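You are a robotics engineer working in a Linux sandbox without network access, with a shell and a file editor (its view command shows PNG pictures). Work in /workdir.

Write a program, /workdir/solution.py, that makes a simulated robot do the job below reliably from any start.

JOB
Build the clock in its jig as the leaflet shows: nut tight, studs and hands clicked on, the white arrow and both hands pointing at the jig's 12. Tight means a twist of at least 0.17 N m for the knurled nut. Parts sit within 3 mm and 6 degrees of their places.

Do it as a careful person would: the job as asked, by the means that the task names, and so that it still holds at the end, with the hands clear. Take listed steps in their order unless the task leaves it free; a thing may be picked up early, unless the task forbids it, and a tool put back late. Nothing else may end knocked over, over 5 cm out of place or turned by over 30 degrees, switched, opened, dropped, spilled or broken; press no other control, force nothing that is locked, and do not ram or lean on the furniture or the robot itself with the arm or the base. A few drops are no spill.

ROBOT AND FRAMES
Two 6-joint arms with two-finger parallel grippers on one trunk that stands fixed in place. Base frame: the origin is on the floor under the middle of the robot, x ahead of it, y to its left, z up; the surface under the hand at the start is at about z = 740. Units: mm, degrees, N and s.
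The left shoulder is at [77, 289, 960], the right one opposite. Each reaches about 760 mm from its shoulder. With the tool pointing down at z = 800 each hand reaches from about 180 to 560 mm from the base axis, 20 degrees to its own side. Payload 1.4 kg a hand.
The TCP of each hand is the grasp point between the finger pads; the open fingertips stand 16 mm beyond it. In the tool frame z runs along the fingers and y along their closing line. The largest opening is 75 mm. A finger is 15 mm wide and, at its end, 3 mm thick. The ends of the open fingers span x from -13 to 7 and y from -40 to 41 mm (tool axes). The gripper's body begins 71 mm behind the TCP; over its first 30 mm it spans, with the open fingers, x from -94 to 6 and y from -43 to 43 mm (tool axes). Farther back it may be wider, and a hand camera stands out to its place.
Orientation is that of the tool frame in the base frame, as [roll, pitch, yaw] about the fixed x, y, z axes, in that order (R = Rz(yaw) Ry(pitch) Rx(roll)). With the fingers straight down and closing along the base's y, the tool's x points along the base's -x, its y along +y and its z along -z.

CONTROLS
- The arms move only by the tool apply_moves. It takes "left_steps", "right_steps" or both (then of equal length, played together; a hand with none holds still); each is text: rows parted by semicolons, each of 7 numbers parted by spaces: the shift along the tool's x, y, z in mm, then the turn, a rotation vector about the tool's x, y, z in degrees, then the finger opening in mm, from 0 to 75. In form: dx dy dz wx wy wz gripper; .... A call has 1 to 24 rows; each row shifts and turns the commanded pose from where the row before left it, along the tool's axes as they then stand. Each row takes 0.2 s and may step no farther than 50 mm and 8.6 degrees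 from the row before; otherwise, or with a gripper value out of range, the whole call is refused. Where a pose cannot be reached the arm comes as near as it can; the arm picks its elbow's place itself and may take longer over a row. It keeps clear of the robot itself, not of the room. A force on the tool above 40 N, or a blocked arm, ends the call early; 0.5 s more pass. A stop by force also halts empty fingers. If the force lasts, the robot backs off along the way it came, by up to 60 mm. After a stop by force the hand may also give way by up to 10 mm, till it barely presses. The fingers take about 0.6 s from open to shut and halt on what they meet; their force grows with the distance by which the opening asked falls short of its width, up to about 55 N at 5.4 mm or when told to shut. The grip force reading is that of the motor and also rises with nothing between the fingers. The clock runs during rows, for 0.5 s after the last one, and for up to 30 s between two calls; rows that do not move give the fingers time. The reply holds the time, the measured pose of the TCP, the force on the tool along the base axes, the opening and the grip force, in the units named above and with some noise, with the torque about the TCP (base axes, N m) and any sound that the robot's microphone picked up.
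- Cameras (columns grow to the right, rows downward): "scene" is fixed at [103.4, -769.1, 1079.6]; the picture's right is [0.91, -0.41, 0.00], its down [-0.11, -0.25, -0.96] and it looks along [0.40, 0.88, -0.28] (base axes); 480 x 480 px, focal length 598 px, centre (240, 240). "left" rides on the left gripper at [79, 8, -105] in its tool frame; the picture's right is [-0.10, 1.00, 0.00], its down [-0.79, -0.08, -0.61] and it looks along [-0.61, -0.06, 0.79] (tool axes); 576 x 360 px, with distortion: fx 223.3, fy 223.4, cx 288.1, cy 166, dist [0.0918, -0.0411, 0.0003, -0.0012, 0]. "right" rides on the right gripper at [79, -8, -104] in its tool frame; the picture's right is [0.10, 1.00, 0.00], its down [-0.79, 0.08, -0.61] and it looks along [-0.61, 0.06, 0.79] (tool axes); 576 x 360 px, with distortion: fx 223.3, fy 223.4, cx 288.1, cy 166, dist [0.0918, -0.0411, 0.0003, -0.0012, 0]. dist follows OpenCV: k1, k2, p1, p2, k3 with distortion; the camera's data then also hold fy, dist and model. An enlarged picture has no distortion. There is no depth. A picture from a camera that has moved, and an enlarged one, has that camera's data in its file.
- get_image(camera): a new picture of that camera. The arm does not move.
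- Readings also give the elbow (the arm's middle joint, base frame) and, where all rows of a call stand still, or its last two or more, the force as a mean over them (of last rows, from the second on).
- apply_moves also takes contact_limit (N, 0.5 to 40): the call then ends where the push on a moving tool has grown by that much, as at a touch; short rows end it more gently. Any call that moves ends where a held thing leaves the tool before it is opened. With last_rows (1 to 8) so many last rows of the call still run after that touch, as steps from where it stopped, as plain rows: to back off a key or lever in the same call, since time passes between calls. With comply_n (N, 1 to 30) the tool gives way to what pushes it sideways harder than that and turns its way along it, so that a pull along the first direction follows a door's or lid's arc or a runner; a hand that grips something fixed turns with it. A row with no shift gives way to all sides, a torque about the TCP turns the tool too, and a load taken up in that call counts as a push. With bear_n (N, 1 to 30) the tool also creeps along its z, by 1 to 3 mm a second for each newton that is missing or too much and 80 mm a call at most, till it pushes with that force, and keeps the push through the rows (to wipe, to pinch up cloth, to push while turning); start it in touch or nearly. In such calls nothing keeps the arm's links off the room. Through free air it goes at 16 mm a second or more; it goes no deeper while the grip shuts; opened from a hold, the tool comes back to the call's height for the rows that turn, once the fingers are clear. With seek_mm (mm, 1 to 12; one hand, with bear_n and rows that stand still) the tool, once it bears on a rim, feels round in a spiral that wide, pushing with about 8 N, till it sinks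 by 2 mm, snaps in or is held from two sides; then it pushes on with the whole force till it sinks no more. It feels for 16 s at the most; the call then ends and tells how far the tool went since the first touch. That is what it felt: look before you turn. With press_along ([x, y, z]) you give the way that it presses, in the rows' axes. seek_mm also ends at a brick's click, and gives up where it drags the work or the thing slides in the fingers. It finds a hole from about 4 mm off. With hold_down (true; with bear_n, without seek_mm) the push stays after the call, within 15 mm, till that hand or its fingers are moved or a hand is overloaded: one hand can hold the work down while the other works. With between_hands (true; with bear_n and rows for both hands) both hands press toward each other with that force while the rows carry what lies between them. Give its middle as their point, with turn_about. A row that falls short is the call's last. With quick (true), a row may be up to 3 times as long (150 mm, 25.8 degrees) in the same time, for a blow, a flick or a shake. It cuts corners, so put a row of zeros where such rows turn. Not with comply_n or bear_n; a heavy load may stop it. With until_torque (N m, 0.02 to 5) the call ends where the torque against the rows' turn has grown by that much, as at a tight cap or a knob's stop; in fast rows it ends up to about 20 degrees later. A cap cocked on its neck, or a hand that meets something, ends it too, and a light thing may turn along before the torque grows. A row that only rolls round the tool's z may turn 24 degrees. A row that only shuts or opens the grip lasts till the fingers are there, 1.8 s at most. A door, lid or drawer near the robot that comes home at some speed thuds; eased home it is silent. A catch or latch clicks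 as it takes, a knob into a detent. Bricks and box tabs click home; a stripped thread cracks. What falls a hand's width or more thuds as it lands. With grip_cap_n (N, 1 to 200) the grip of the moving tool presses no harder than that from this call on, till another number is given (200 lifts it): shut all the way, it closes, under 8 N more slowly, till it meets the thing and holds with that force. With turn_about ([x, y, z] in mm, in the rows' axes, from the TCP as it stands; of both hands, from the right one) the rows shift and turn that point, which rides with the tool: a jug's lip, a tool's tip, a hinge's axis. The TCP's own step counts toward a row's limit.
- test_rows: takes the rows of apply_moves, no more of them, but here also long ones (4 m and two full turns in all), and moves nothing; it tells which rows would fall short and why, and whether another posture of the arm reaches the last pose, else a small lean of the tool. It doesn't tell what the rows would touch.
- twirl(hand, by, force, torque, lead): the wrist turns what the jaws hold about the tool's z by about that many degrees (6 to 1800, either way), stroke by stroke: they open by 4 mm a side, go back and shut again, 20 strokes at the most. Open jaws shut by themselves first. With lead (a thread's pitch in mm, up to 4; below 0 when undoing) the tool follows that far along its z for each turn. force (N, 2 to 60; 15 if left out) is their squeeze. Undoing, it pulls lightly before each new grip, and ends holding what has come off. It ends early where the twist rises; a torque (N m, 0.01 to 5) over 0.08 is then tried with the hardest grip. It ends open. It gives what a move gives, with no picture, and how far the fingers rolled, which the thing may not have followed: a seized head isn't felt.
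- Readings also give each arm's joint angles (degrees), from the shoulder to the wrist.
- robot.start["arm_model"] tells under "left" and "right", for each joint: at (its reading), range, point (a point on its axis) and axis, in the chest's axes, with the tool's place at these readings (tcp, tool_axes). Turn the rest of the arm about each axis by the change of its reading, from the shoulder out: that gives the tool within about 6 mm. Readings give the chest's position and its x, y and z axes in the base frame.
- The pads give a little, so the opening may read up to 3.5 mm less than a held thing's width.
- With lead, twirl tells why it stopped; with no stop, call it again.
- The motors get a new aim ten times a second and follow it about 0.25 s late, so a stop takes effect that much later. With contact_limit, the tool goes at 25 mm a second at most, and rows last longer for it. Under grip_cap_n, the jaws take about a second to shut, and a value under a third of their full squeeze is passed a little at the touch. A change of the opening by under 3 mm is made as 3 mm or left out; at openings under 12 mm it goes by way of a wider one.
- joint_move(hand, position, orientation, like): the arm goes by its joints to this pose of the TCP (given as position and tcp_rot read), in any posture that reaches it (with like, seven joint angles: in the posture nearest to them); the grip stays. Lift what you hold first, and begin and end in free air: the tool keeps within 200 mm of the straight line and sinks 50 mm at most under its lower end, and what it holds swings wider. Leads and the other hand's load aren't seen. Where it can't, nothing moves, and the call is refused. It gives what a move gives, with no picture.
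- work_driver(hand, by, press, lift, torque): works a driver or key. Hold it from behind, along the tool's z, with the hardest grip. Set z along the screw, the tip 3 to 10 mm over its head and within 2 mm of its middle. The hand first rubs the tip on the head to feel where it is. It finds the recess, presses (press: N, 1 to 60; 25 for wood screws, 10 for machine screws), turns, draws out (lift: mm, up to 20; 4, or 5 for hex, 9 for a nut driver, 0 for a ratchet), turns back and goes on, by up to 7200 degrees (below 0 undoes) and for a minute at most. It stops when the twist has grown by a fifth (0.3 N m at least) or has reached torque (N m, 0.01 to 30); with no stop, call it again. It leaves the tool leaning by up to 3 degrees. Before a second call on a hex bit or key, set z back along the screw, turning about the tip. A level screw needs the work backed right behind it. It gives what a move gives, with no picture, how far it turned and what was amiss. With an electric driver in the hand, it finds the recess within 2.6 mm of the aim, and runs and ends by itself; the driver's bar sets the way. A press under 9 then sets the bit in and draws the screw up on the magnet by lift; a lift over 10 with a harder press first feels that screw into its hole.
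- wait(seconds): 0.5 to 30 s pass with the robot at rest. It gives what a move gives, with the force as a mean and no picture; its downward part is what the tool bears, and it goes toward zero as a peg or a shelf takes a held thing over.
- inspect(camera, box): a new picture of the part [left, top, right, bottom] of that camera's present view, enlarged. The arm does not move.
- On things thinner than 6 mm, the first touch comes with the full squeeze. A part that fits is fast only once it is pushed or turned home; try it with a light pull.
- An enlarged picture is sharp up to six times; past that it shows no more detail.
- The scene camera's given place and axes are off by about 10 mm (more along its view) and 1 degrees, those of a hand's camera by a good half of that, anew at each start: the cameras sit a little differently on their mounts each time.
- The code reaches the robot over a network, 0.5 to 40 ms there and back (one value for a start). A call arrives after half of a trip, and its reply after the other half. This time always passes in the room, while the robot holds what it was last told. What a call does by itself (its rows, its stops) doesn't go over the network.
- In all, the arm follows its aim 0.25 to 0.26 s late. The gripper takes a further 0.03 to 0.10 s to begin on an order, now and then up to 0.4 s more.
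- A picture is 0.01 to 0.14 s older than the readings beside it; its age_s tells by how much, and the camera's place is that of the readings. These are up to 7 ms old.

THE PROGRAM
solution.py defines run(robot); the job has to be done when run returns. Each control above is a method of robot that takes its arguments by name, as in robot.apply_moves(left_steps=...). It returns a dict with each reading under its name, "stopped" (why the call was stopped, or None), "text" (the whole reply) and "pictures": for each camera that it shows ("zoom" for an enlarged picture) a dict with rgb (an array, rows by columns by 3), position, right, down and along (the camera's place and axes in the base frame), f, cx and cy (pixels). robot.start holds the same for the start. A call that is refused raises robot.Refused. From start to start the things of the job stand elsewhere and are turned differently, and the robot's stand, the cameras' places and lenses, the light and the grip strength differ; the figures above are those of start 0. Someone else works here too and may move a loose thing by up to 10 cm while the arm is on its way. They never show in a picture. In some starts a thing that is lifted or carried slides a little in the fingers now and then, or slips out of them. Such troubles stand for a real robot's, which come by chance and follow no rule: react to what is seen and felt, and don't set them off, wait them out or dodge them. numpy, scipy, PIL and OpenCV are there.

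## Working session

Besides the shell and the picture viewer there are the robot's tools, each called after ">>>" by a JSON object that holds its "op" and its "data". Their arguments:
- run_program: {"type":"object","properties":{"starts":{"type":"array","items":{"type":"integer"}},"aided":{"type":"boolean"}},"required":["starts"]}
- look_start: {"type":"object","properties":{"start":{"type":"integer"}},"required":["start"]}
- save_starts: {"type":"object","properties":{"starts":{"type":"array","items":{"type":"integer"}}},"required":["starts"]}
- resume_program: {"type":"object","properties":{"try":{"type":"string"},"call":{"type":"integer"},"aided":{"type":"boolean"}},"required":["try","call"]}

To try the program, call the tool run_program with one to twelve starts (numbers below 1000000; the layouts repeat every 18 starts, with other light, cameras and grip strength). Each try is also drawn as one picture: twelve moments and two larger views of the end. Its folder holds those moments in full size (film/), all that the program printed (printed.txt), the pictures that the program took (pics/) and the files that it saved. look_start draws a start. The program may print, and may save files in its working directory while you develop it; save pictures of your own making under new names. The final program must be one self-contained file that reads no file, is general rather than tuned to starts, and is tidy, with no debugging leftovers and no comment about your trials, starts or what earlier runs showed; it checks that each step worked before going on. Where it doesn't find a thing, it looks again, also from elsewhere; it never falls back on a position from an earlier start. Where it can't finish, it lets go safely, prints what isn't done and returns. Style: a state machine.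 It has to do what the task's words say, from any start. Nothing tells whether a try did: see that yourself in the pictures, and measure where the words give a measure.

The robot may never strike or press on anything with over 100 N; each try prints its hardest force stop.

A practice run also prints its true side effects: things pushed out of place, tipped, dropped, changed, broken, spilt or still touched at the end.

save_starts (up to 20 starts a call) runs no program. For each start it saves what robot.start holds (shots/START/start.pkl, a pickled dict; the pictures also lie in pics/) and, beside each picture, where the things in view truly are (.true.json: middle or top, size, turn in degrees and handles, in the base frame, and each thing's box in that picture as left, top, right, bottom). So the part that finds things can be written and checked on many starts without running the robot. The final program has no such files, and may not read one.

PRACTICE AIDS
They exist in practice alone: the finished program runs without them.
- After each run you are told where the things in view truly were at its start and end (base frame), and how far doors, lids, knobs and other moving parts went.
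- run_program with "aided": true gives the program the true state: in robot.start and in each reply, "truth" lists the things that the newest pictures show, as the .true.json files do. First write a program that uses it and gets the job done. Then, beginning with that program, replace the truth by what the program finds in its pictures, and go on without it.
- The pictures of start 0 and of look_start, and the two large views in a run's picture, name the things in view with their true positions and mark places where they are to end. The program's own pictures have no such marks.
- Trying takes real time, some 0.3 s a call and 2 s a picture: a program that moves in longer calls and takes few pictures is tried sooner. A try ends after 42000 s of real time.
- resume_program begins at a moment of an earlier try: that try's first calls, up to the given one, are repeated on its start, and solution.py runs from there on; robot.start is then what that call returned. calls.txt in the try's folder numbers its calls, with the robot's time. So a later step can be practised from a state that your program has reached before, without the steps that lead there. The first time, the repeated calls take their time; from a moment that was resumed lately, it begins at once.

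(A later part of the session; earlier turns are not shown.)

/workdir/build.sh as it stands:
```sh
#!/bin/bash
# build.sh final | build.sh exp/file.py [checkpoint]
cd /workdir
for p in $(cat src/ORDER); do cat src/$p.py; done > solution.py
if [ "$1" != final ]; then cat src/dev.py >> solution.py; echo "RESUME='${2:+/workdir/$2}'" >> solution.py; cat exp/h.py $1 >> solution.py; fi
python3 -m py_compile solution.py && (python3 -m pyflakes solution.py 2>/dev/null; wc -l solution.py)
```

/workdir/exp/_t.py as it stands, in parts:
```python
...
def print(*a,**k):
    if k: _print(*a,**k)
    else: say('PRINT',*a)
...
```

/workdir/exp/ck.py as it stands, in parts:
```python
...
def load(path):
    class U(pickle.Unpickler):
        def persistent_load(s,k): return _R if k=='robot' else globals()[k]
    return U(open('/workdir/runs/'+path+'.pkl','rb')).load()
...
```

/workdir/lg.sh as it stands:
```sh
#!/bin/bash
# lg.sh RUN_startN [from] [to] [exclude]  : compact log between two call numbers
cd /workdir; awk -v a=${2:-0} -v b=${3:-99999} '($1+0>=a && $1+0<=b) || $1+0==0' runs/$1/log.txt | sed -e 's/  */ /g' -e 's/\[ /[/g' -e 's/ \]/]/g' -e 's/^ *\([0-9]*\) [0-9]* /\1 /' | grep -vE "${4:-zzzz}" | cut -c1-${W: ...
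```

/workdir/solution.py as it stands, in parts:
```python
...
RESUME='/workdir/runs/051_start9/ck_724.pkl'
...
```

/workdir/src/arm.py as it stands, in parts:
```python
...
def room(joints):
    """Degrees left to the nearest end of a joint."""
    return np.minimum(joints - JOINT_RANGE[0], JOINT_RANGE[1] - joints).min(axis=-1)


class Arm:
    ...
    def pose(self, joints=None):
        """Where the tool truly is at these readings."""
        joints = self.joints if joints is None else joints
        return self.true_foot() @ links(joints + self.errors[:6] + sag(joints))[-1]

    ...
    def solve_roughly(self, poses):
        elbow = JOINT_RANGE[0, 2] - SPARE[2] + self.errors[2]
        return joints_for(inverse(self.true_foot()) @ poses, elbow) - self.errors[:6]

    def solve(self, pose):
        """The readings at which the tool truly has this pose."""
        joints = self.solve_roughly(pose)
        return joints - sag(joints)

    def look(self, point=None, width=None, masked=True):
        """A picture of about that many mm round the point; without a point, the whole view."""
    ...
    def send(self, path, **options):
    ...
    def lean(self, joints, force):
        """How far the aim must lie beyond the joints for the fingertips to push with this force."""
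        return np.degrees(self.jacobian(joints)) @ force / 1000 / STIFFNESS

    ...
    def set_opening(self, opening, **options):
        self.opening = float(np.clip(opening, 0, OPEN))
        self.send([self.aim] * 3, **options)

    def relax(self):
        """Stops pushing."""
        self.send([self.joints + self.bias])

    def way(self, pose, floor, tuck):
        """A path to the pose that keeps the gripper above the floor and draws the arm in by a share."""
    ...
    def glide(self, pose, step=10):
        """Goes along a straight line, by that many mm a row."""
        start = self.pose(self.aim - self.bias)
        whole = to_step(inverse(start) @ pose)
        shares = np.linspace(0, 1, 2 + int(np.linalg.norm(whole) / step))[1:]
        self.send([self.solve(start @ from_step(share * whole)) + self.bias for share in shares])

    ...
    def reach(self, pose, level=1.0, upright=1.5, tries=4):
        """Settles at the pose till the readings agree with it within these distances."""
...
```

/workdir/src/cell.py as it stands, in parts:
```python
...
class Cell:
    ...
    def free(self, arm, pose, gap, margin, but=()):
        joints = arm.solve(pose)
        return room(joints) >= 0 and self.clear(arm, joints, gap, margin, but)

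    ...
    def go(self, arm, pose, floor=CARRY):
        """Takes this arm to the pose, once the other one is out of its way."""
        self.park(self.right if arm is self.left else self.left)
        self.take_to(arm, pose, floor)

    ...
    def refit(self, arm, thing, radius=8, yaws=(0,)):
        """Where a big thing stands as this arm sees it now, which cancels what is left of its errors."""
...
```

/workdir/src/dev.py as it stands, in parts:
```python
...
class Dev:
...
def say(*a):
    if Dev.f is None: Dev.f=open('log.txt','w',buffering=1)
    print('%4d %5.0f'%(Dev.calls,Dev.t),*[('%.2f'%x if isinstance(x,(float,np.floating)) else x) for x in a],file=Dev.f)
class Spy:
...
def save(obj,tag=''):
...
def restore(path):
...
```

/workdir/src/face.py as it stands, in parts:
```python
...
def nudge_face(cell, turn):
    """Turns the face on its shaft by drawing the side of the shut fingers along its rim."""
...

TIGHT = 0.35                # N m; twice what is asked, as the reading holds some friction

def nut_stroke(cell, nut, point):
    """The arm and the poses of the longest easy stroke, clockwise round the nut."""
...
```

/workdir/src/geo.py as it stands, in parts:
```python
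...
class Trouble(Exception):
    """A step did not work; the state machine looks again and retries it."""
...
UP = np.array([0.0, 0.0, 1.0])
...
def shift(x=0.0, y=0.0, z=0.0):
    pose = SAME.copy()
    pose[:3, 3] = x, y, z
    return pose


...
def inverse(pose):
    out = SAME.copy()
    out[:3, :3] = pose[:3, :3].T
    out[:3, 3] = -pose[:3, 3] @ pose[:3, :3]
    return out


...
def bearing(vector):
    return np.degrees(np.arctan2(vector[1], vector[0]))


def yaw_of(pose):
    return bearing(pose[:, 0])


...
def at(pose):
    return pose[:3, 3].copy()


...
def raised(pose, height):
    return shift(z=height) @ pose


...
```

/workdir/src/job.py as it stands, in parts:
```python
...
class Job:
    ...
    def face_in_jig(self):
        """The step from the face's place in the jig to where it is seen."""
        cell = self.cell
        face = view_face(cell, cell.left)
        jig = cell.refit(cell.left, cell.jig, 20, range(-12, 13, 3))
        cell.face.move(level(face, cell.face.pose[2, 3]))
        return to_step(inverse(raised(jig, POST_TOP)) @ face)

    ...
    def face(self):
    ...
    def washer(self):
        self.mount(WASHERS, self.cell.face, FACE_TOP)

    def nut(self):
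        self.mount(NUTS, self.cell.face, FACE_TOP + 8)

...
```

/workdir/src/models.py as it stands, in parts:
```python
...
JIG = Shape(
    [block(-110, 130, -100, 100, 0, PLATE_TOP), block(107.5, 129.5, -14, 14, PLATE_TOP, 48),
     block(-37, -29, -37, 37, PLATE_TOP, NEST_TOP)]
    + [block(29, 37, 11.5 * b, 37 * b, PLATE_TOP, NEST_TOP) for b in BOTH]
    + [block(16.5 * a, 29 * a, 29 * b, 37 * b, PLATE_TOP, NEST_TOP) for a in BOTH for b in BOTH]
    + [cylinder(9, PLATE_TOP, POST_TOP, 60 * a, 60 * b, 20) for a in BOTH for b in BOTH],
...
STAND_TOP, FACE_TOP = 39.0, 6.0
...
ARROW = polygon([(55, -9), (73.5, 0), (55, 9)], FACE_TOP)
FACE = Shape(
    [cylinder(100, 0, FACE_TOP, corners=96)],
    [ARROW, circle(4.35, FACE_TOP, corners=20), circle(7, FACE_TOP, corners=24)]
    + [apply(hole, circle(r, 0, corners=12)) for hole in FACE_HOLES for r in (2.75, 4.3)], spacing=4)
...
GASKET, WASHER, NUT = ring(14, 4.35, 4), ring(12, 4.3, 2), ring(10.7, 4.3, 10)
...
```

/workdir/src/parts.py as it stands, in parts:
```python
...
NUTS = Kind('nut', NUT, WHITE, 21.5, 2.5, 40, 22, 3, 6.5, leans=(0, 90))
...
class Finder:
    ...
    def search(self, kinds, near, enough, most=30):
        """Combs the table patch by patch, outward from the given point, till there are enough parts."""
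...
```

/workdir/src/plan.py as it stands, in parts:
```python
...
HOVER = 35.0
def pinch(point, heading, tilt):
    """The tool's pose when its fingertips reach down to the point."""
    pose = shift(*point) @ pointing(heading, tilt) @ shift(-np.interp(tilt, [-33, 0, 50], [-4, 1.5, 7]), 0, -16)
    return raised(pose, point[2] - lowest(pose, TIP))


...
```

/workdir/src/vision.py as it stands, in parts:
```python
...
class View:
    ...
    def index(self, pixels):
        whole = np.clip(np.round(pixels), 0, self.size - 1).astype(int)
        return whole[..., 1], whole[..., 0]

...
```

View /workdir/view/a.png

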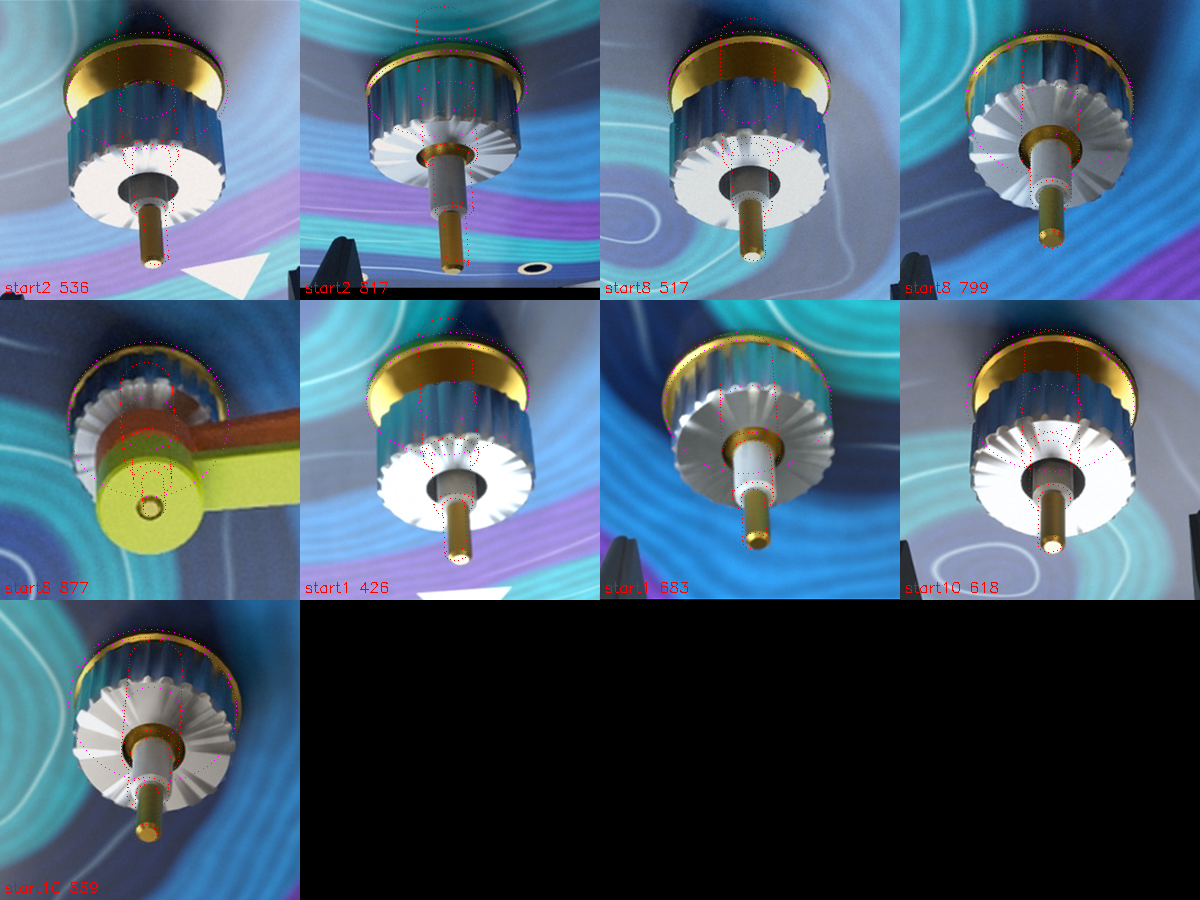

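```bash
cd /workdir && cat > exp/s5.py <<'EOF'

def TR(cell,arm):
    arm.look()
    t={x['name']:x for x in Dev.last.get('truth',[])} if isinstance(Dev.last.get('truth'),list) else Dev.last.get('truth')
    if not hasattr(Dev,'once'): Dev.once=1; say(str(t)[:900])
    try: return ' '.join('%s %s %s'%(n.split()[-1][:4],t[n].get('turn'),t[n].get('middle')) for n in t if n.split()[-1] in('movement','face','nut','washer','gasket','jig'))
    except Exception as e: return str(e)
def tighten_nut(cell, nut, washer):
    seat = inverse(cell.face.pose) @ raised(washer.pose, 2)
    nut.pose = cell.face.pose @ seat
    arm, poses = nut_stroke(cell, nut, at(nut.pose) + 4 * UP)
    middle = poses[len(poses) // 2]
    arm.opening = NUTS.opening
    cell.go(arm, raised(middle, HOVER))
    arm.reach(middle, tries=1)
    stops, back = 0, poses[len(poses) // 2::-1]
    for i in range(round(3600 / 7.5 / len(poses)) + 2):
        arm.send([arm.solve(pose) + arm.bias for pose in back])
        arm.reach(poses[0], 2, 2.5, 2)
        save((Dev.job,arm,poses),'stroke')
        say('X',i,TR(cell,arm))
        arm.set_opening(0, grip_cap_n=45)
        t0=arm.torque
        path = [arm.solve(pose) + arm.bias for pose in poses[1:]]
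        try:
            arm.send([joints + arm.lean(joints, (0, 0, -2)) for joints in path], until_torque=TIGHT)
            stops, back = 0, poses[::-1]
        except Trouble as trouble:
            stops, back = stops + 1, poses[np.abs(poses - arm.pose())[:, :3, :3].sum(axis=(1, 2)).argmin()::-1]
        say('X  end',t0,arm.torque,arm.force,len(back),TR(cell,arm))
        arm.set_opening(NUTS.opening)
        if stops >= 3: raise KeyboardInterrupt
EOF
cat exp/p1.py exp/s5.py > exp/_t.py; ./build.sh exp/_t.py runs/051_start1/ck_426.pkl; python3 -c "
import json,glob
print(str(json.load(open(glob.glob('shots/1/pics/*scene.true.json')[0])))[:500])"
```

```text
2187 solution.py
{'time_s': 0.0, 'things': [{'name': 'clock jig', 'centre': [468.0, 240.0, 764.0], 'size': [200.0, 240.0, 48.0], 'yaw': -90.0, 'tilt': 0, 'foot_top_z': [740.0, 788.0], 'box': [246, 217, 353, 253]}, {'name': 'clock movement', 'centre': [483.0, -4.0, 777.0], 'size': [56.0, 72.0, 56.0], 'yaw': 82.0, 'tilt': 0, 'foot_top_z': [749.0, 805.0], 'box': [313, 284, 343, 311]}, {'name': 'rubber gasket', 'centre': [339.0, -152.0, 759.0], 'size': [28.0, 27.0, 4.0], 'yaw': -93.0, 'tilt': 0, 'foot_top_z': [757.0
```

```bash
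cd /workdir && sed -i "s/t\[n\].get('turn'),t\[n\].get('middle'))/t[n].get('yaw'),(t[n].get('tilt'),t[n]['centre'][2]))/" exp/s5.py && cat exp/p1.py exp/s5.py > exp/_t.py; ./build.sh exp/_t.py runs/051_start1/ck_426.pkl
```

```text
2187 solution.py
```

>>> {"op": "resume_program", "data": {"try": "051_start1", "call": 426, "aided": true}}

```text
start 1: the program ran to its end; ended at 830 s after 126 calls; force stops 0; side effects: none; picture: runs/053_start1/film.png
truly, at the start (base frame, mm): clock jig middle [468.0, 240.0, 764.0], turned -90.0 degrees; clock movement middle [483.0, -4.0, 777.0], turned 82.0 degrees; rubber gasket middle [339.0, -152.0, 759.0], turned -93.0 degrees; poured clock face middle [382.0, 568.0, 782.0], turned -63.0 degrees; brass washer middle [274.0, -149.0, 758.0], turned -93.0 degrees; knurled nut middle [494.0, -60.0, 754.0], turned -93.0 degrees; quarter stud middle [225.0, 30.0, 748.0], turned -152.0 degrees; hour stud middle [308.0, -7.0, 759.0], turned -93.0 degrees; hour stud middle [377.0, -73.0, 755.0], turned -114.0 degrees; quarter stud middle [260.0, -92.0, 759.0], turned -93.0 degrees; hour stud middle [406.0, 101.0, 746.0], turned 48.0 degrees; hour stud middle [264.0, -5.0, 759.0], turned -93.0 degrees; quarter stud middle [306.0, -51.0, 759.0], turned -93.0 degrees; hour stud middle [348.0, -97.0, 759.0], turned -93.0 degrees; hour stud middle [265.0, 215.0, 746.0], turned -177.0 degrees; quarter stud middle [386.0, -25.0, 757.0], turned -42.0 degrees
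truly, at the end (base frame, mm): clock jig middle [467.0, 240.0, 764.0], turned -90.0 degrees; clock movement middle [465.0, 239.0, 790.0], turned -90.0 degrees; rubber gasket middle [457.0, 239.0, 780.0], turned -55.0 degrees; poured clock face middle [458.0, 240.0, 785.0], turned -96.0 degrees; brass washer middle [456.0, 239.0, 789.0], turned 36.0 degrees; knurled nut middle [457.0, 239.0, 795.0], turned -75.0 degrees; quarter stud middle [225.0, 30.0, 748.0], turned -152.0 degrees; hour stud middle [308.0, -3.0, 759.0], turned -94.0 degrees; hour stud middle [375.0, -71.0, 755.0], turned -117.0 degrees; quarter stud middle [258.0, -88.0, 759.0], turned -94.0 degrees; hour stud middle [406.0, 101.0, 746.0], turned 48.0 degrees; hour stud middle [264.0, 0.0, 759.0], turned -94.0 degrees; quarter stud middle [305.0, -47.0, 759.0], turned -94.0 degrees; hour stud middle [346.0, -94.0, 759.0], turned -94.0 degrees; hour stud middle [265.0, 215.0, 746.0], turned -177.0 degrees; quarter stud middle [385.0, -23.0, 757.0], turned -44.0 degrees
```

```bash
cd /workdir; W=260 ./lg.sh 053_start1 | grep -E " X |stopped|heard|\{|Error" | sed -e 's/\.0\b//g' | tail -32
```

```text
440 X 1 jig -90 (0, 764) move -90 (0, 790) gask -52 (0, 780) face -91 (0, 785) wash -79 (0, 789) nut 117 (0, 800)
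443 X end [-0.01 0.02 0.02] [0.1 -0.11 0.06] [-0.3 -0.8 2.1] 25 jig -90 (0, 764) move -91 (0, 790) gask -55 (0, 780) face -95 (0, 785) wash -124 (0, 789) nut -61 (0, 800)
448 X 2 jig -90 (0, 764) move -91 (0, 790) gask -55 (0, 780) face -95 (0, 785) wash -124 (0, 789) nut -61 (0, 800)
451 X end [0.02 0. -0.01] [0.02 -0.1 0.05] [-1.1 0.8 2.9] 25 jig -90 (0, 764) move -91 (0, 790) gask -54 (0, 780) face -95 (0, 785) wash -123 (0, 789) nut 121 (0, 799)
456 X 3 jig -90 (0, 764) move -91 (0, 790) gask -54 (0, 780) face -95 (0, 785) wash -123 (0, 789) nut 121 (0, 799)
459 X end [-0.02 -0.04 0.01] [0.09 -0.2 0.06] [-3.2 0.1 2.7] 25 jig -90 (0, 764) move -90 (0, 790) gask -54 (0, 780) face -94 (0, 785) wash -131 (0, 789) nut -58 (0, 799)
464 X 4 jig -90 (0, 764) move -90 (0, 790) gask -54 (0, 780) face -94 (0, 785) wash -131 (0, 789) nut -57 (0, 799)
467 X end [-0.02 -0.01 -0.01] [0.02 -0.2 0.1] [-2.4 0.4 1.9] 25 jig -90 (0, 764) move -91 (0, 790) gask -55 (0, 780) face -96 (0, 785) wash 160 (0, 789) nut 124 (0, 798)
472 X 5 jig -90 (0, 764) move -91 (0, 790) gask -55 (0, 780) face -96 (0, 785) wash 160 (0, 789) nut 124 (0, 798)
475 X end [0. 0.02 -0.02] [0.03 -0.11 0.09] [0.2 -1.3 3.4] 25 jig -90 (0, 764) move -90 (0, 790) gask -55 (0, 780) face -95 (0, 785) wash 159 (0, 789) nut -55 (0, 798)
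481 X 6 jig -90 (0, 764) move -90 (0, 790) gask -55 (0, 780) face -95 (0, 785) wash 154 (0, 789) nut -54 (0, 798)
484 X end [0.02 0. -0.01] [0.06 -0.19 0.11] [0.8 0.5 1.8] 25 jig -90 (0, 764) move -90 (0, 790) gask -55 (0, 780) face -95 (0, 785) wash 126 (0, 789) nut 127 (0, 797)
489 X 7 jig -90 (0, 764) move -90 (0, 790) gask -55 (0, 780) face -95 (0, 785) wash 126 (0, 789) nut 127 (0, 797)
492 X end [0. 0.03 0.] [0.08 -0.05 0.04] [1.2 -0.1 0.3] 25 jig -90 (0, 764) move -90 (0, 790) gask -55 (0, 780) face -96 (0, 785) wash 83 (0, 789) nut -52 (0, 797)
497 X 8 jig -90 (0, 764) move -90 (0, 790) gask -55 (0, 780) face -96 (0, 785) wash 83 (0, 789) nut -52 (0, 797)
500 X end [-0.04 -0.03 0.04] [0. -0.08 0.04] [1.8 -0.2 1.4] 25 jig -90 (0, 764) move -90 (0, 790) gask -55 (0, 780) face -96 (0, 785) wash 83 (0, 789) nut 129 (0, 796)
505 X 9 jig -90 (0, 764) move -90 (0, 790) gask -55 (0, 780) face -96 (0, 785) wash 83 (0, 789) nut 129 (0, 796)
508 X end [-0.04 -0.01 -0.02] [0.05 -0.17 0.05] [-0.4 -0.8 2.2] 25 jig -90 (0, 764) move -91 (0, 790) gask -55 (0, 780) face -96 (0, 785) wash 78 (0, 789) nut -51 (0, 796)
513 X 10 jig -90 (0, 764) move -90 (0, 790) gask -55 (0, 780) face -96 (0, 785) wash 78 (0, 789) nut -50 (0, 796)
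516 X end [0.03 -0.01 0.] [0.06 -0.1 0.04] [-2.7 0.5 2.7] 25 jig -90 (0, 764) move -91 (0, 790) gask -56 (0, 780) face -96 (0, 785) wash 50 (0, 789) nut 131 (0, 795)
521 X 11 jig -90 (0, 764) move -91 (0, 790) gask -56 (0, 780) face -96 (0, 785) wash 51 (0, 789) nut 131 (0, 795)
524 X end [-0.02 -0.01 -0.01] [0.11 -0.12 0.13] [1. -1.4 1.2] 25 jig -90 (0, 764) move -91 (0, 790) gask -56 (0, 780) face -97 (0, 785) wash 35 (0, 789) nut -48 (0, 795)
529 X 12 jig -90 (0, 764) move -91 (0, 790) gask -56 (0, 780) face -97 (0, 785) wash 35 (0, 789) nut -48 (0, 795)
531 >> apply_moves stopped in row 5 (left hand): the torque grew by the amount asked; the commanded pose is now the measured one
533 X end [-0.03 -0.05 0.04] [0. 0.01 0.01] [-0.1 0.4 0.3] 5 jig -90 (0, 764) move -89 (0, 790) gask -54 (0, 780) face -95 (0, 785) wash 37 (0, 789) nut -75 (0, 795)
538 X 13 jig -90 (0, 764) move -89 (0, 790) gask -54 (0, 780) face -95 (0, 785) wash 37 (0, 789) nut -75 (0, 795)
540 >> apply_moves stopped in row 9 (left hand): the held thing left the tool; the commanded pose is now the measured one
542 X end [0.04 0. 0.] [0.01 0.02 0.01] [-0.2 1.1 0.1] 9 jig -90 (0, 764) move -90 (0, 790) gask -55 (0, 780) face -96 (0, 785) wash 36 (0, 789) nut -76 (0, 795)
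547 X 14 jig -90 (0, 764) move -90 (0, 790) gask -55 (0, 780) face -96 (0, 785) wash 36 (0, 789) nut -76 (0, 795)
549 >> apply_moves stopped in row 9 (left hand): the held thing left the tool; the commanded pose is now the measured one
551 X end [0. 0.01 0.02] [0.01 -0.03 0.02] [-0.1 -0.1 -0.5] 9 jig -90 (0, 764) move -90 (0, 790) gask -55 (0, 780) face -96 (0, 785) wash 36 (0, 789) nut -75 (0, 795)
552 stopped for development
```

```bash
cd /workdir
python3 - <<'EOF'
import re,glob
for d in sorted(glob.glob('/workdir/runs/051_*'))+['/workdir/runs/048_start0']:
    on=False; out=[]; f=None
    for l in open(d+'/log.txt'):
        if 'STATE ARROW' in l: on=True; t0=float(l.split()[1])
        if 'STATE WASHER' in l and on: print(d[-9:],out,float(l.split()[1])-t0); break
        m=re.search(r'see (\w+) (FACE|JIG).*yaw (\S+)',l)
        if on and m:
            if m[2]=='FACE': f=float(m[3])
            else: out.append(round((f-float(m[3])+180)%360-180,1))
EOF
ls runs/053_start1/ck*; ./lg.sh 053_start1 | grep -E "opening" | awk '{print $3,$5,$6,$7}' | tr '\n' ';'
```

```text
51_start1 [-11.7, -1.2] 35.0
1_start10 [-109.1, -57.0, -4.8, -1.7, -1.0] 136.0
51_start2 [12.8, 4.2, 1.1] 76.0
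51_start6 [-13.5, -5.4, -2.1, -1.4, -0.6] 129.0
51_start8 [-115.2, -64.6, -8.3, -0.5] 103.0
51_start9 [-44.0, -6.8, -2.3, -0.5] 119.0
48_start0 [-26.3, -4.9, -1.4, -0.4] 96.0
runs/053_start1/ck_426.pkl
runs/053_start1/ck_431.pkl
runs/053_start1/ck_439.pkl
runs/053_start1/ck_447.pkl
runs/053_start1/ck_455.pkl
runs/053_start1/ck_463.pkl
runs/053_start1/ck_471.pkl
runs/053_start1/ck_480.pkl
runs/053_start1/ck_488.pkl
runs/053_start1/ck_496.pkl
runs/053_start1/ck_504.pkl
runs/053_start1/ck_512.pkl
runs/053_start1/ck_520.pkl
runs/053_start1/ck_528.pkl
runs/053_start1/ck_537.pkl
runs/053_start1/ck_546.pkl
0 [456. 238. 811.4];36 [456.9 239.8 810.6];0 [456.4 238.3 810.2];36 [456.6 239.2 810.1];0 [456.2 237.9 811.4];36 [455.4 239. 809.4];0 [455.8 238.9 810.8];36 [456.2 238.5 810.5];0 [456.1 237.9 810.3];36 [456.3 239.6 810.4];0 [455.9 238.2 811.3];36 [455.1 238.1 810.];0 [456.1 237.9 810.6];36 [455.5 239. 809.5];0 [456. 237.3 810.7];36 [456.7 239.8 810.4];0 [455.9 237. 811.2];36 [456.9 240. 810.4];0 [456.8 237.3 810.8];36 [456.6 239.4 810.];0 [455.9 236.7 810.6];36 [456.7 240.2 810.];0 [456.4 237.3 810.5];36 [457.2 238.7 810.4];0 [456.6 237. 811.];36 [455.3 237.6 810.8];0 [457.2 240.3 812.1];36 [469.1 245.1 813.2];0 [457.2 239.2 812.2];36 [469. 245.8 812.7];
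```

```bash
cd /workdir; for s in 1 2 6 8 9 10; do echo -n "$s: "; grep -oE "stopped in row [0-9]+ \(\w+ hand\): the (torque|held)" runs/051_start$s/log.txt | awk '{printf "%s:%s ",$4,$8}'; echo; done
cat > exp/s6.py <<'EOF'

def TR(cell,arm):
    arm.look()
    t={x['name']:x for x in Dev.last.get('truth',[])}
    return ' '.join('%s %s'%(n.split()[-1][:4],t[n].get('yaw')) for n in t if n.split()[-1] in('movement','face','nut','washer','gasket','jig'))
def run(robot):
    Spy(robot); job,arm,poses=restore(RESUME); cell=job.cell
    def path(ps): return [j+arm.lean(j,(0,0,-2)) for j in (arm.solve(p)+arm.bias for p in ps)]
    def turn(ps,**k):
        try: arm.send(path(ps),**k)
        except Trouble as t: say('X',t)
        say('X',arm.torque,arm.force,'h %.1f'%bearing(-arm.pose()[:,0]),at(arm.pose()).round(1),Dev.last[arm.side+'_gripper_force'],TR(cell,arm))
    try:
        for cap in (200,45):
            arm.reach(poses[0],2,2.5,2); arm.set_opening(0,grip_cap_n=cap); turn(poses[:1])
            for i in (1,2,3): turn(poses[i:i+1])
            arm.set_opening(NUTS.opening)
            for tq in (.25,.35):
                arm.reach(poses[0],2,2.5,2); arm.set_opening(0,grip_cap_n=cap); turn(poses[1:6],until_torque=tq); arm.set_opening(NUTS.opening)
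        arm.send(path(poses[:13])); arm.reach(poses[12],2,2.5,2); arm.set_opening(0,grip_cap_n=200)
        say('X loosen'); turn(poses[11:8:-1]); turn(poses[8::-1]); arm.set_opening(NUTS.opening)
        arm.relax(); arm.glide(raised(arm.pose(),HOVER),7)
        say('X',job.face_in_jig()); nudge_face(cell,8); say('X',job.face_in_jig(),TR(cell,arm))
    except Exception: say(traceback.format_exc())
EOF
./build.sh exp/s6.py runs/053_start1/ck_537.pkl
```

```text
1: 14:held 14:held 8:torque 4:torque 
2: 14:torque 3:torque 
6: 19:torque 4:held 4:held 8:held 8:held 
8: 5:torque 8:held 8:held 4:torque 5:torque 
9: 8:torque 4:torque 
10: 3:torque 3:torque 4:torque 5:torque 
2117 solution.py
```

>>> {"op": "resume_program", "data": {"try": "053_start1", "call": 537, "aided": true}}

```text
start 1: the program ran to its end; ended at 920 s after 85 calls; force stops 0; side effects: none; picture: runs/054_start1/film.png
truly, at the start (base frame, mm): clock jig middle [468.0, 240.0, 764.0], turned -90.0 degrees; clock movement middle [483.0, -4.0, 777.0], turned 82.0 degrees; rubber gasket middle [339.0, -152.0, 759.0], turned -93.0 degrees; poured clock face middle [382.0, 568.0, 782.0], turned -63.0 degrees; brass washer middle [274.0, -149.0, 758.0], turned -93.0 degrees; knurled nut middle [494.0, -60.0, 754.0], turned -93.0 degrees; quarter stud middle [225.0, 30.0, 748.0], turned -152.0 degrees; hour stud middle [308.0, -7.0, 759.0], turned -93.0 degrees; hour stud middle [377.0, -73.0, 755.0], turned -114.0 degrees; quarter stud middle [260.0, -92.0, 759.0], turned -93.0 degrees; hour stud middle [406.0, 101.0, 746.0], turned 48.0 degrees; hour stud middle [264.0, -5.0, 759.0], turned -93.0 degrees; quarter stud middle [306.0, -51.0, 759.0], turned -93.0 degrees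; hour stud middle [348.0, -97.0, 759.0], turned -93.0 degrees; hour stud middle [265.0, 215.0, 746.0], turned -177.0 degrees; quarter stud middle [386.0, -25.0, 757.0], turned -42.0 degrees
truly, at the end (base frame, mm): clock jig middle [468.0, 240.0, 764.0], turned -90.0 degrees; clock movement middle [467.0, 240.0, 790.0], turned -90.0 degrees; poured clock face middle [459.0, 240.0, 785.0], turned -94.0 degrees; brass washer middle [458.0, 240.0, 789.0], turned 38.0 degrees; knurled nut middle [459.0, 240.0, 795.0], turned -22.0 degrees; quarter stud middle [225.0, 30.0, 748.0], turned -152.0 degrees; hour stud middle [308.0, -3.0, 759.0], turned -94.0 degrees; hour stud middle [375.0, -71.0, 755.0], turned -117.0 degrees; quarter stud middle [258.0, -88.0, 759.0], turned -94.0 degrees; hour stud middle [406.0, 101.0, 746.0], turned 48.0 degrees; hour stud middle [264.0, 0.0, 759.0], turned -94.0 degrees; quarter stud middle [305.0, -47.0, 759.0], turned -94.0 degrees; hour stud middle [346.0, -94.0, 759.0], turned -94.0 degrees; quarter stud middle [385.0, -23.0, 757.0], turned -44.0 degrees; hour stud middle [261.0, -44.0, 759.0], turned -94.0 degrees; hour stud middle [302.0, -91.0, 759.0], turned -94.0 degrees
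```

```bash
cd /workdir; W=200 ./lg.sh 054_start1 | grep -E " X |heard|Error" | sed -e 's/\.0\b//g' | tail -32
```

```text
541 X [-0.05 -0.14 0.03] [-0.4 0.5 0.2] h 88.6 [456.7 240.1 810.2] 58.80 jig -90 move -89 face -95 wash 37 nut -75
543 X [0.05 0.08 0.17] [0.6 0. 1.9] h 82.8 [457.1 240.4 810.2] 57.90 jig -90 move -91 face -97 wash 35 nut -81
545 X [0.05 0.09 0.36] [-2.2 -1.9 -0.3] h 75.6 [456.8 239.7 809.9] 57.90 jig -90 move -91 face -97 wash 35 nut -87
547 X [0.08 0.09 0.4] [-2.8 -0.9 -1.1] h 68.5 [456.7 239.7 810.] 58.10 jig -90 move -91 face -97 wash 35 nut -94
553 X the left arm was stopped: stopped in row 3 (left hand): the torque grew by the amount asked; the commanded pose is now the measured one
554 X [-0.04 -0.12 0.01] [0. 0.1 0.2] h 85.3 [456.6 239.1 811.6] 57.90 jig -90 move -89 face -94 wash 37 nut -92
559 X the left arm was stopped: stopped in row 3 (left hand): the torque grew by the amount asked; the commanded pose is now the measured one
560 X [-0.03 -0.04 0.02] [0.8 -0.5 -0.2] h 83.9 [456.9 239.5 810.8] 58.00 jig -90 move -89 face -94 wash 37 nut -92
565 X [0. 0.1 -0.02] [3.2 0.4 2.] h 88.5 [457. 237.8 810.5] 39.90 jig -90 move -89 face -95 wash 37 nut -92
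567 X [0.01 0.01 0.28] [1. -1.3 1.2] h 83 [456.9 238.8 810.3] 39.60 jig -90 move -91 face -97 wash 35 nut -95
569 X [0. -0.07 0.41] [-1.1 -0.1 -0.4] h 76.2 [456.6 238.6 810.1] 40.40 jig -90 move -91 face -97 wash 35 nut -101
571 X [0.01 0. 0.38] [-2.9 -0.2 1.2] h 68.7 [456.1 237.9 810.2] 39.80 jig -90 move -91 face -97 wash 35 nut -107
576 X the left arm was stopped: stopped in row 3 (left hand): the torque grew by the amount asked; the commanded pose is now the measured one
577 X [0.01 0.01 0.] [-0.1 -0.5 -0.5] h 74.4 [456.7 237.7 810.2] 35.30 jig -90 move -90 face -96 wash 36 nut -106
582 X the left arm was stopped: stopped in row 4 (left hand): the torque grew by the amount asked; the commanded pose is now the measured one
583 X [0.05 0.01 0.03] [-0.4 -0.1 0.5] h 69.7 [457.6 239.7 811.2] 36.50 jig -90 move -90 face -96 wash 36 nut -106
587 X loosen
589 X [-0.09 0.07 -0.31] [1.4 1. 3.7] h 18.3 [455.8 238.5 810.2] 58.00 jig -90 move -89 face -94 wash 37 nut -91
591 X [-0.09 -0.17 -0.04] [-0.9 0.7 3.1] h 87.7 [456.7 237.9 810.2] 57.60 jig -90 move -89 face -94 wash 37 nut -21
603 X [0.13 0.17 2.72 -0.27 0.03 -4.55]
622 X [0.57 -0.64 2.73 -0.2 -0.09 -3.68] jig -90 move -90 face -94 wash 38 nut -22
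```

```bash
cd /workdir
./lg.sh 051_start2 496 506 | cut -c1-260 | tail -12; W=300 ./lg.sh 051_start2 628 636 | tail -9;  grep -E "^ *(502|503|633|634)\b" runs/051_start2/calls.txt | cut -c1-420
```

```text
0 == checkpoint STATE SURVEY real 0 cpu 1
498 recognise nut True 0.68/0.54/1.00 [424.7 106.2 740.] y-0 l0.0
498 plan nut [424.7 106.2 740.] y-0 l0 l@[425. 106. 740.] h-30 t30 > l@[614. 182. 796.] h-11 t30 face
498 LEG nut l0 l@[425. 106. 740.] h-30 t30 > l@[614. 182. 796.] h-11 t30 face
501 reach l [-1.1 0.6 -0.5] F [-1.1 0.5 0.] gap 35.0
502 see look NUT 0.73/1.00 [425.5 105.9 740.2] yaw -0.2 lean 0.1
503 >> apply_moves stops so far: 1, the hardest at 40 N | stopped in row 6 (left hand): the force on the tool passed its limit at 40 N (the readings are from after the st
504 >> joint_move stops so far: 1, the hardest at 40 N
504 PRINT Trying again: the left arm was stopped: stopped in row 6 (left hand): the force on the tool passed its limit at 40 N (the readings are from after the stop); the
505 >> apply_moves stops so far: 1, the hardest at 40 N
506 >> apply_moves stops so far: 1, the hardest at 40 N
506 opening 36 l [422.9 108.8 759.1] F [-1.21 0.18 1.41] gap 35.0
631 >> apply_moves stops so far: 1, the hardest at 40 N
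631 opening 36 l [610.8 187.4 807.] F [-1.08 0.02 0.16] gap 35.6
632 >> apply_moves stops so far: 1, the hardest at 40 N
633 >> apply_moves stops so far: 1, the hardest at 40 N
633 reach l [0.6 0.3 -1.4] F [1. 0. 0.9] gap 35.6
634 >> apply_moves stops so far: 2, the hardest at 40 N | stopped in row 1 (left hand): the force on the tool passed its limit at 40 N (the readings are from after the stop); the commanded pose is now the measured one
635 >> joint_move stops so far: 2, the hardest at 40 N
635 PRINT TIGHTEN: the left arm was stopped: stopped in row 1 (left hand): the force on the tool passed its limit at 40 N (the readings are from after the stop); the commanded pose is now the measured one.
636 >> joint_move stops so far: 2, the hardest at 40 N
502 726.4 s inspect
503 728.0 s apply_moves
633 1038.5 s apply_moves
634 1039.6 s apply_moves
```

```bash
cd /workdir && cp -r src old/src_054 && cat exp/ed.py && cat > /tmp/e1.py <<'EOF'
exec(open('/workdir/exp/ed.py').read())
s=open('/workdir/src/face.py').read()
i=s.index('TIGHT = 0.35')
s=s[:i]+'''SNUG, TIGHT = 0.25, 0.33    # N m; twice what is asked, as the reading holds some friction
NUT_SEAT = shift(z=FACE_TOP + 2)


class NutDriver:
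    """Screws the nut down with the fingers, stroke by stroke."""

    def __init__(self, cell, nut):
        self.cell, self.nut = cell, nut
        nut.pose = cell.face.pose @ NUT_SEAT
        self.arm, self.poses = self.best_stroke(at(nut.pose) + 4 * UP)

    def best_stroke(self, point):
        """The arm and the poses of the longest easy stroke, clockwise round the nut."""
        ways = []
        for arm, tilt in itertools.product(self.cell.arms, range(0, 46, 5)):
            headings = bearing(point - at(arm.foot)) + np.arange(120, -121, -7.5)
            poses = np.array([pinch(point, heading, tilt) for heading in headings])
            easy = room(arm.solve_roughly(poses)) > 5
            easy[easy] = [self.cell.free(arm, pose, NUTS.opening, 2, [self.nut]) for pose in poses[easy]]
            for good, run in itertools.groupby(range(len(poses)), key=lambda i: easy[i]):
                run = list(run)
                spare = max(0, len(run) - 25) // 2
                ways += [(min(len(run), 25) - abs(tilt - 10) / 5, arm, poses[run[spare:spare + 25]])] * int(good)
        if not ways:
            raise Trouble('no hand gets at the nut')
        return max(ways, key=lambda way: way[0])[1:]

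    def grip(self):
        """Takes hold of the nut at the beginning of the stroke."""
        arm = self.arm
        now = np.abs(self.poses - arm.pose())[:, :3, :3].sum(axis=(1, 2)).argmin()
        arm.send([arm.solve(pose) + arm.bias for pose in self.poses[now::-1]])
        arm.reach(self.poses[0], 2, 2.5, 2)
        arm.set_opening(0, grip_cap_n=25)
        if abs(arm.gap - NUTS.width) > 3:
            raise Trouble('the fingers missed the nut')

    def turn(self, poses, **options):
        """Turns the nut through these poses; tells whether it went all the way."""
        arm = self.arm
        path = [arm.solve(pose) + arm.bias for pose in poses]
        try:
            arm.send([joints + arm.lean(joints, (0, 0, -2)) for joints in path], grip_cap_n=200, **options)
        except Trouble:
            return False
        return True

    def stroke(self):
        """Turns the nut on; where it resists, feels in small steps whether it is tight."""
        arm, twist = self.arm, 0
        self.grip()
        if not self.turn(self.poses[1:], until_torque=SNUG):
            arm.set_opening(NUTS.opening)
            self.grip()
            for pose in self.poses[1:7]:
                if twist > TIGHT or not self.turn([pose]):
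                    break
                twist = arm.torque[2]
            arm.relax()
        arm.set_opening(NUTS.opening)
        return twist > TIGHT

    def screw(self):
        """Goes on till the nut is tight, which it tells, or till the loose face has crept off the 12."""
        cell, arm, middle = self.cell, self.arm, self.poses[len(self.poses) // 2]
        arm.opening = NUTS.opening
        cell.go(arm, raised(middle, HOVER))
        arm.reach(middle, tries=1)
        for _ in range(round(2700 / 7.5 / len(self.poses))):
            tight = self.stroke()
            if tight or not -1.5 < yaw_of(inverse(cell.jig.pose) @ cell.refit(arm, cell.face, 8, (0, -3, 3))) < 4.5:
                break
        arm.relax()
        arm.glide(raised(arm.pose(), HOVER), 7)
        return tight
'''
open('/workdir/src/face.py','w').write(s)
EOF
python3 /tmp/e1.py
```

```text
def sub(f,a,b):
    f='/workdir/'+(f if '/' in f else 'src/%s.py'%f); s=open(f).read(); assert s.count(a)==1,(f,a,s.count(a)); open(f,'w').write(s.replace(a,b))
def between(f,a,z,b):
    f='/workdir/'+(f if '/' in f else 'src/%s.py'%f); s=open(f).read(); assert s.count(a)==1,(f,a,s.count(a)); i=s.index(a); j=s.index(z,i+len(a)) if z else len(s); open(f,'w').write(s[:i]+b+s[j:])
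```

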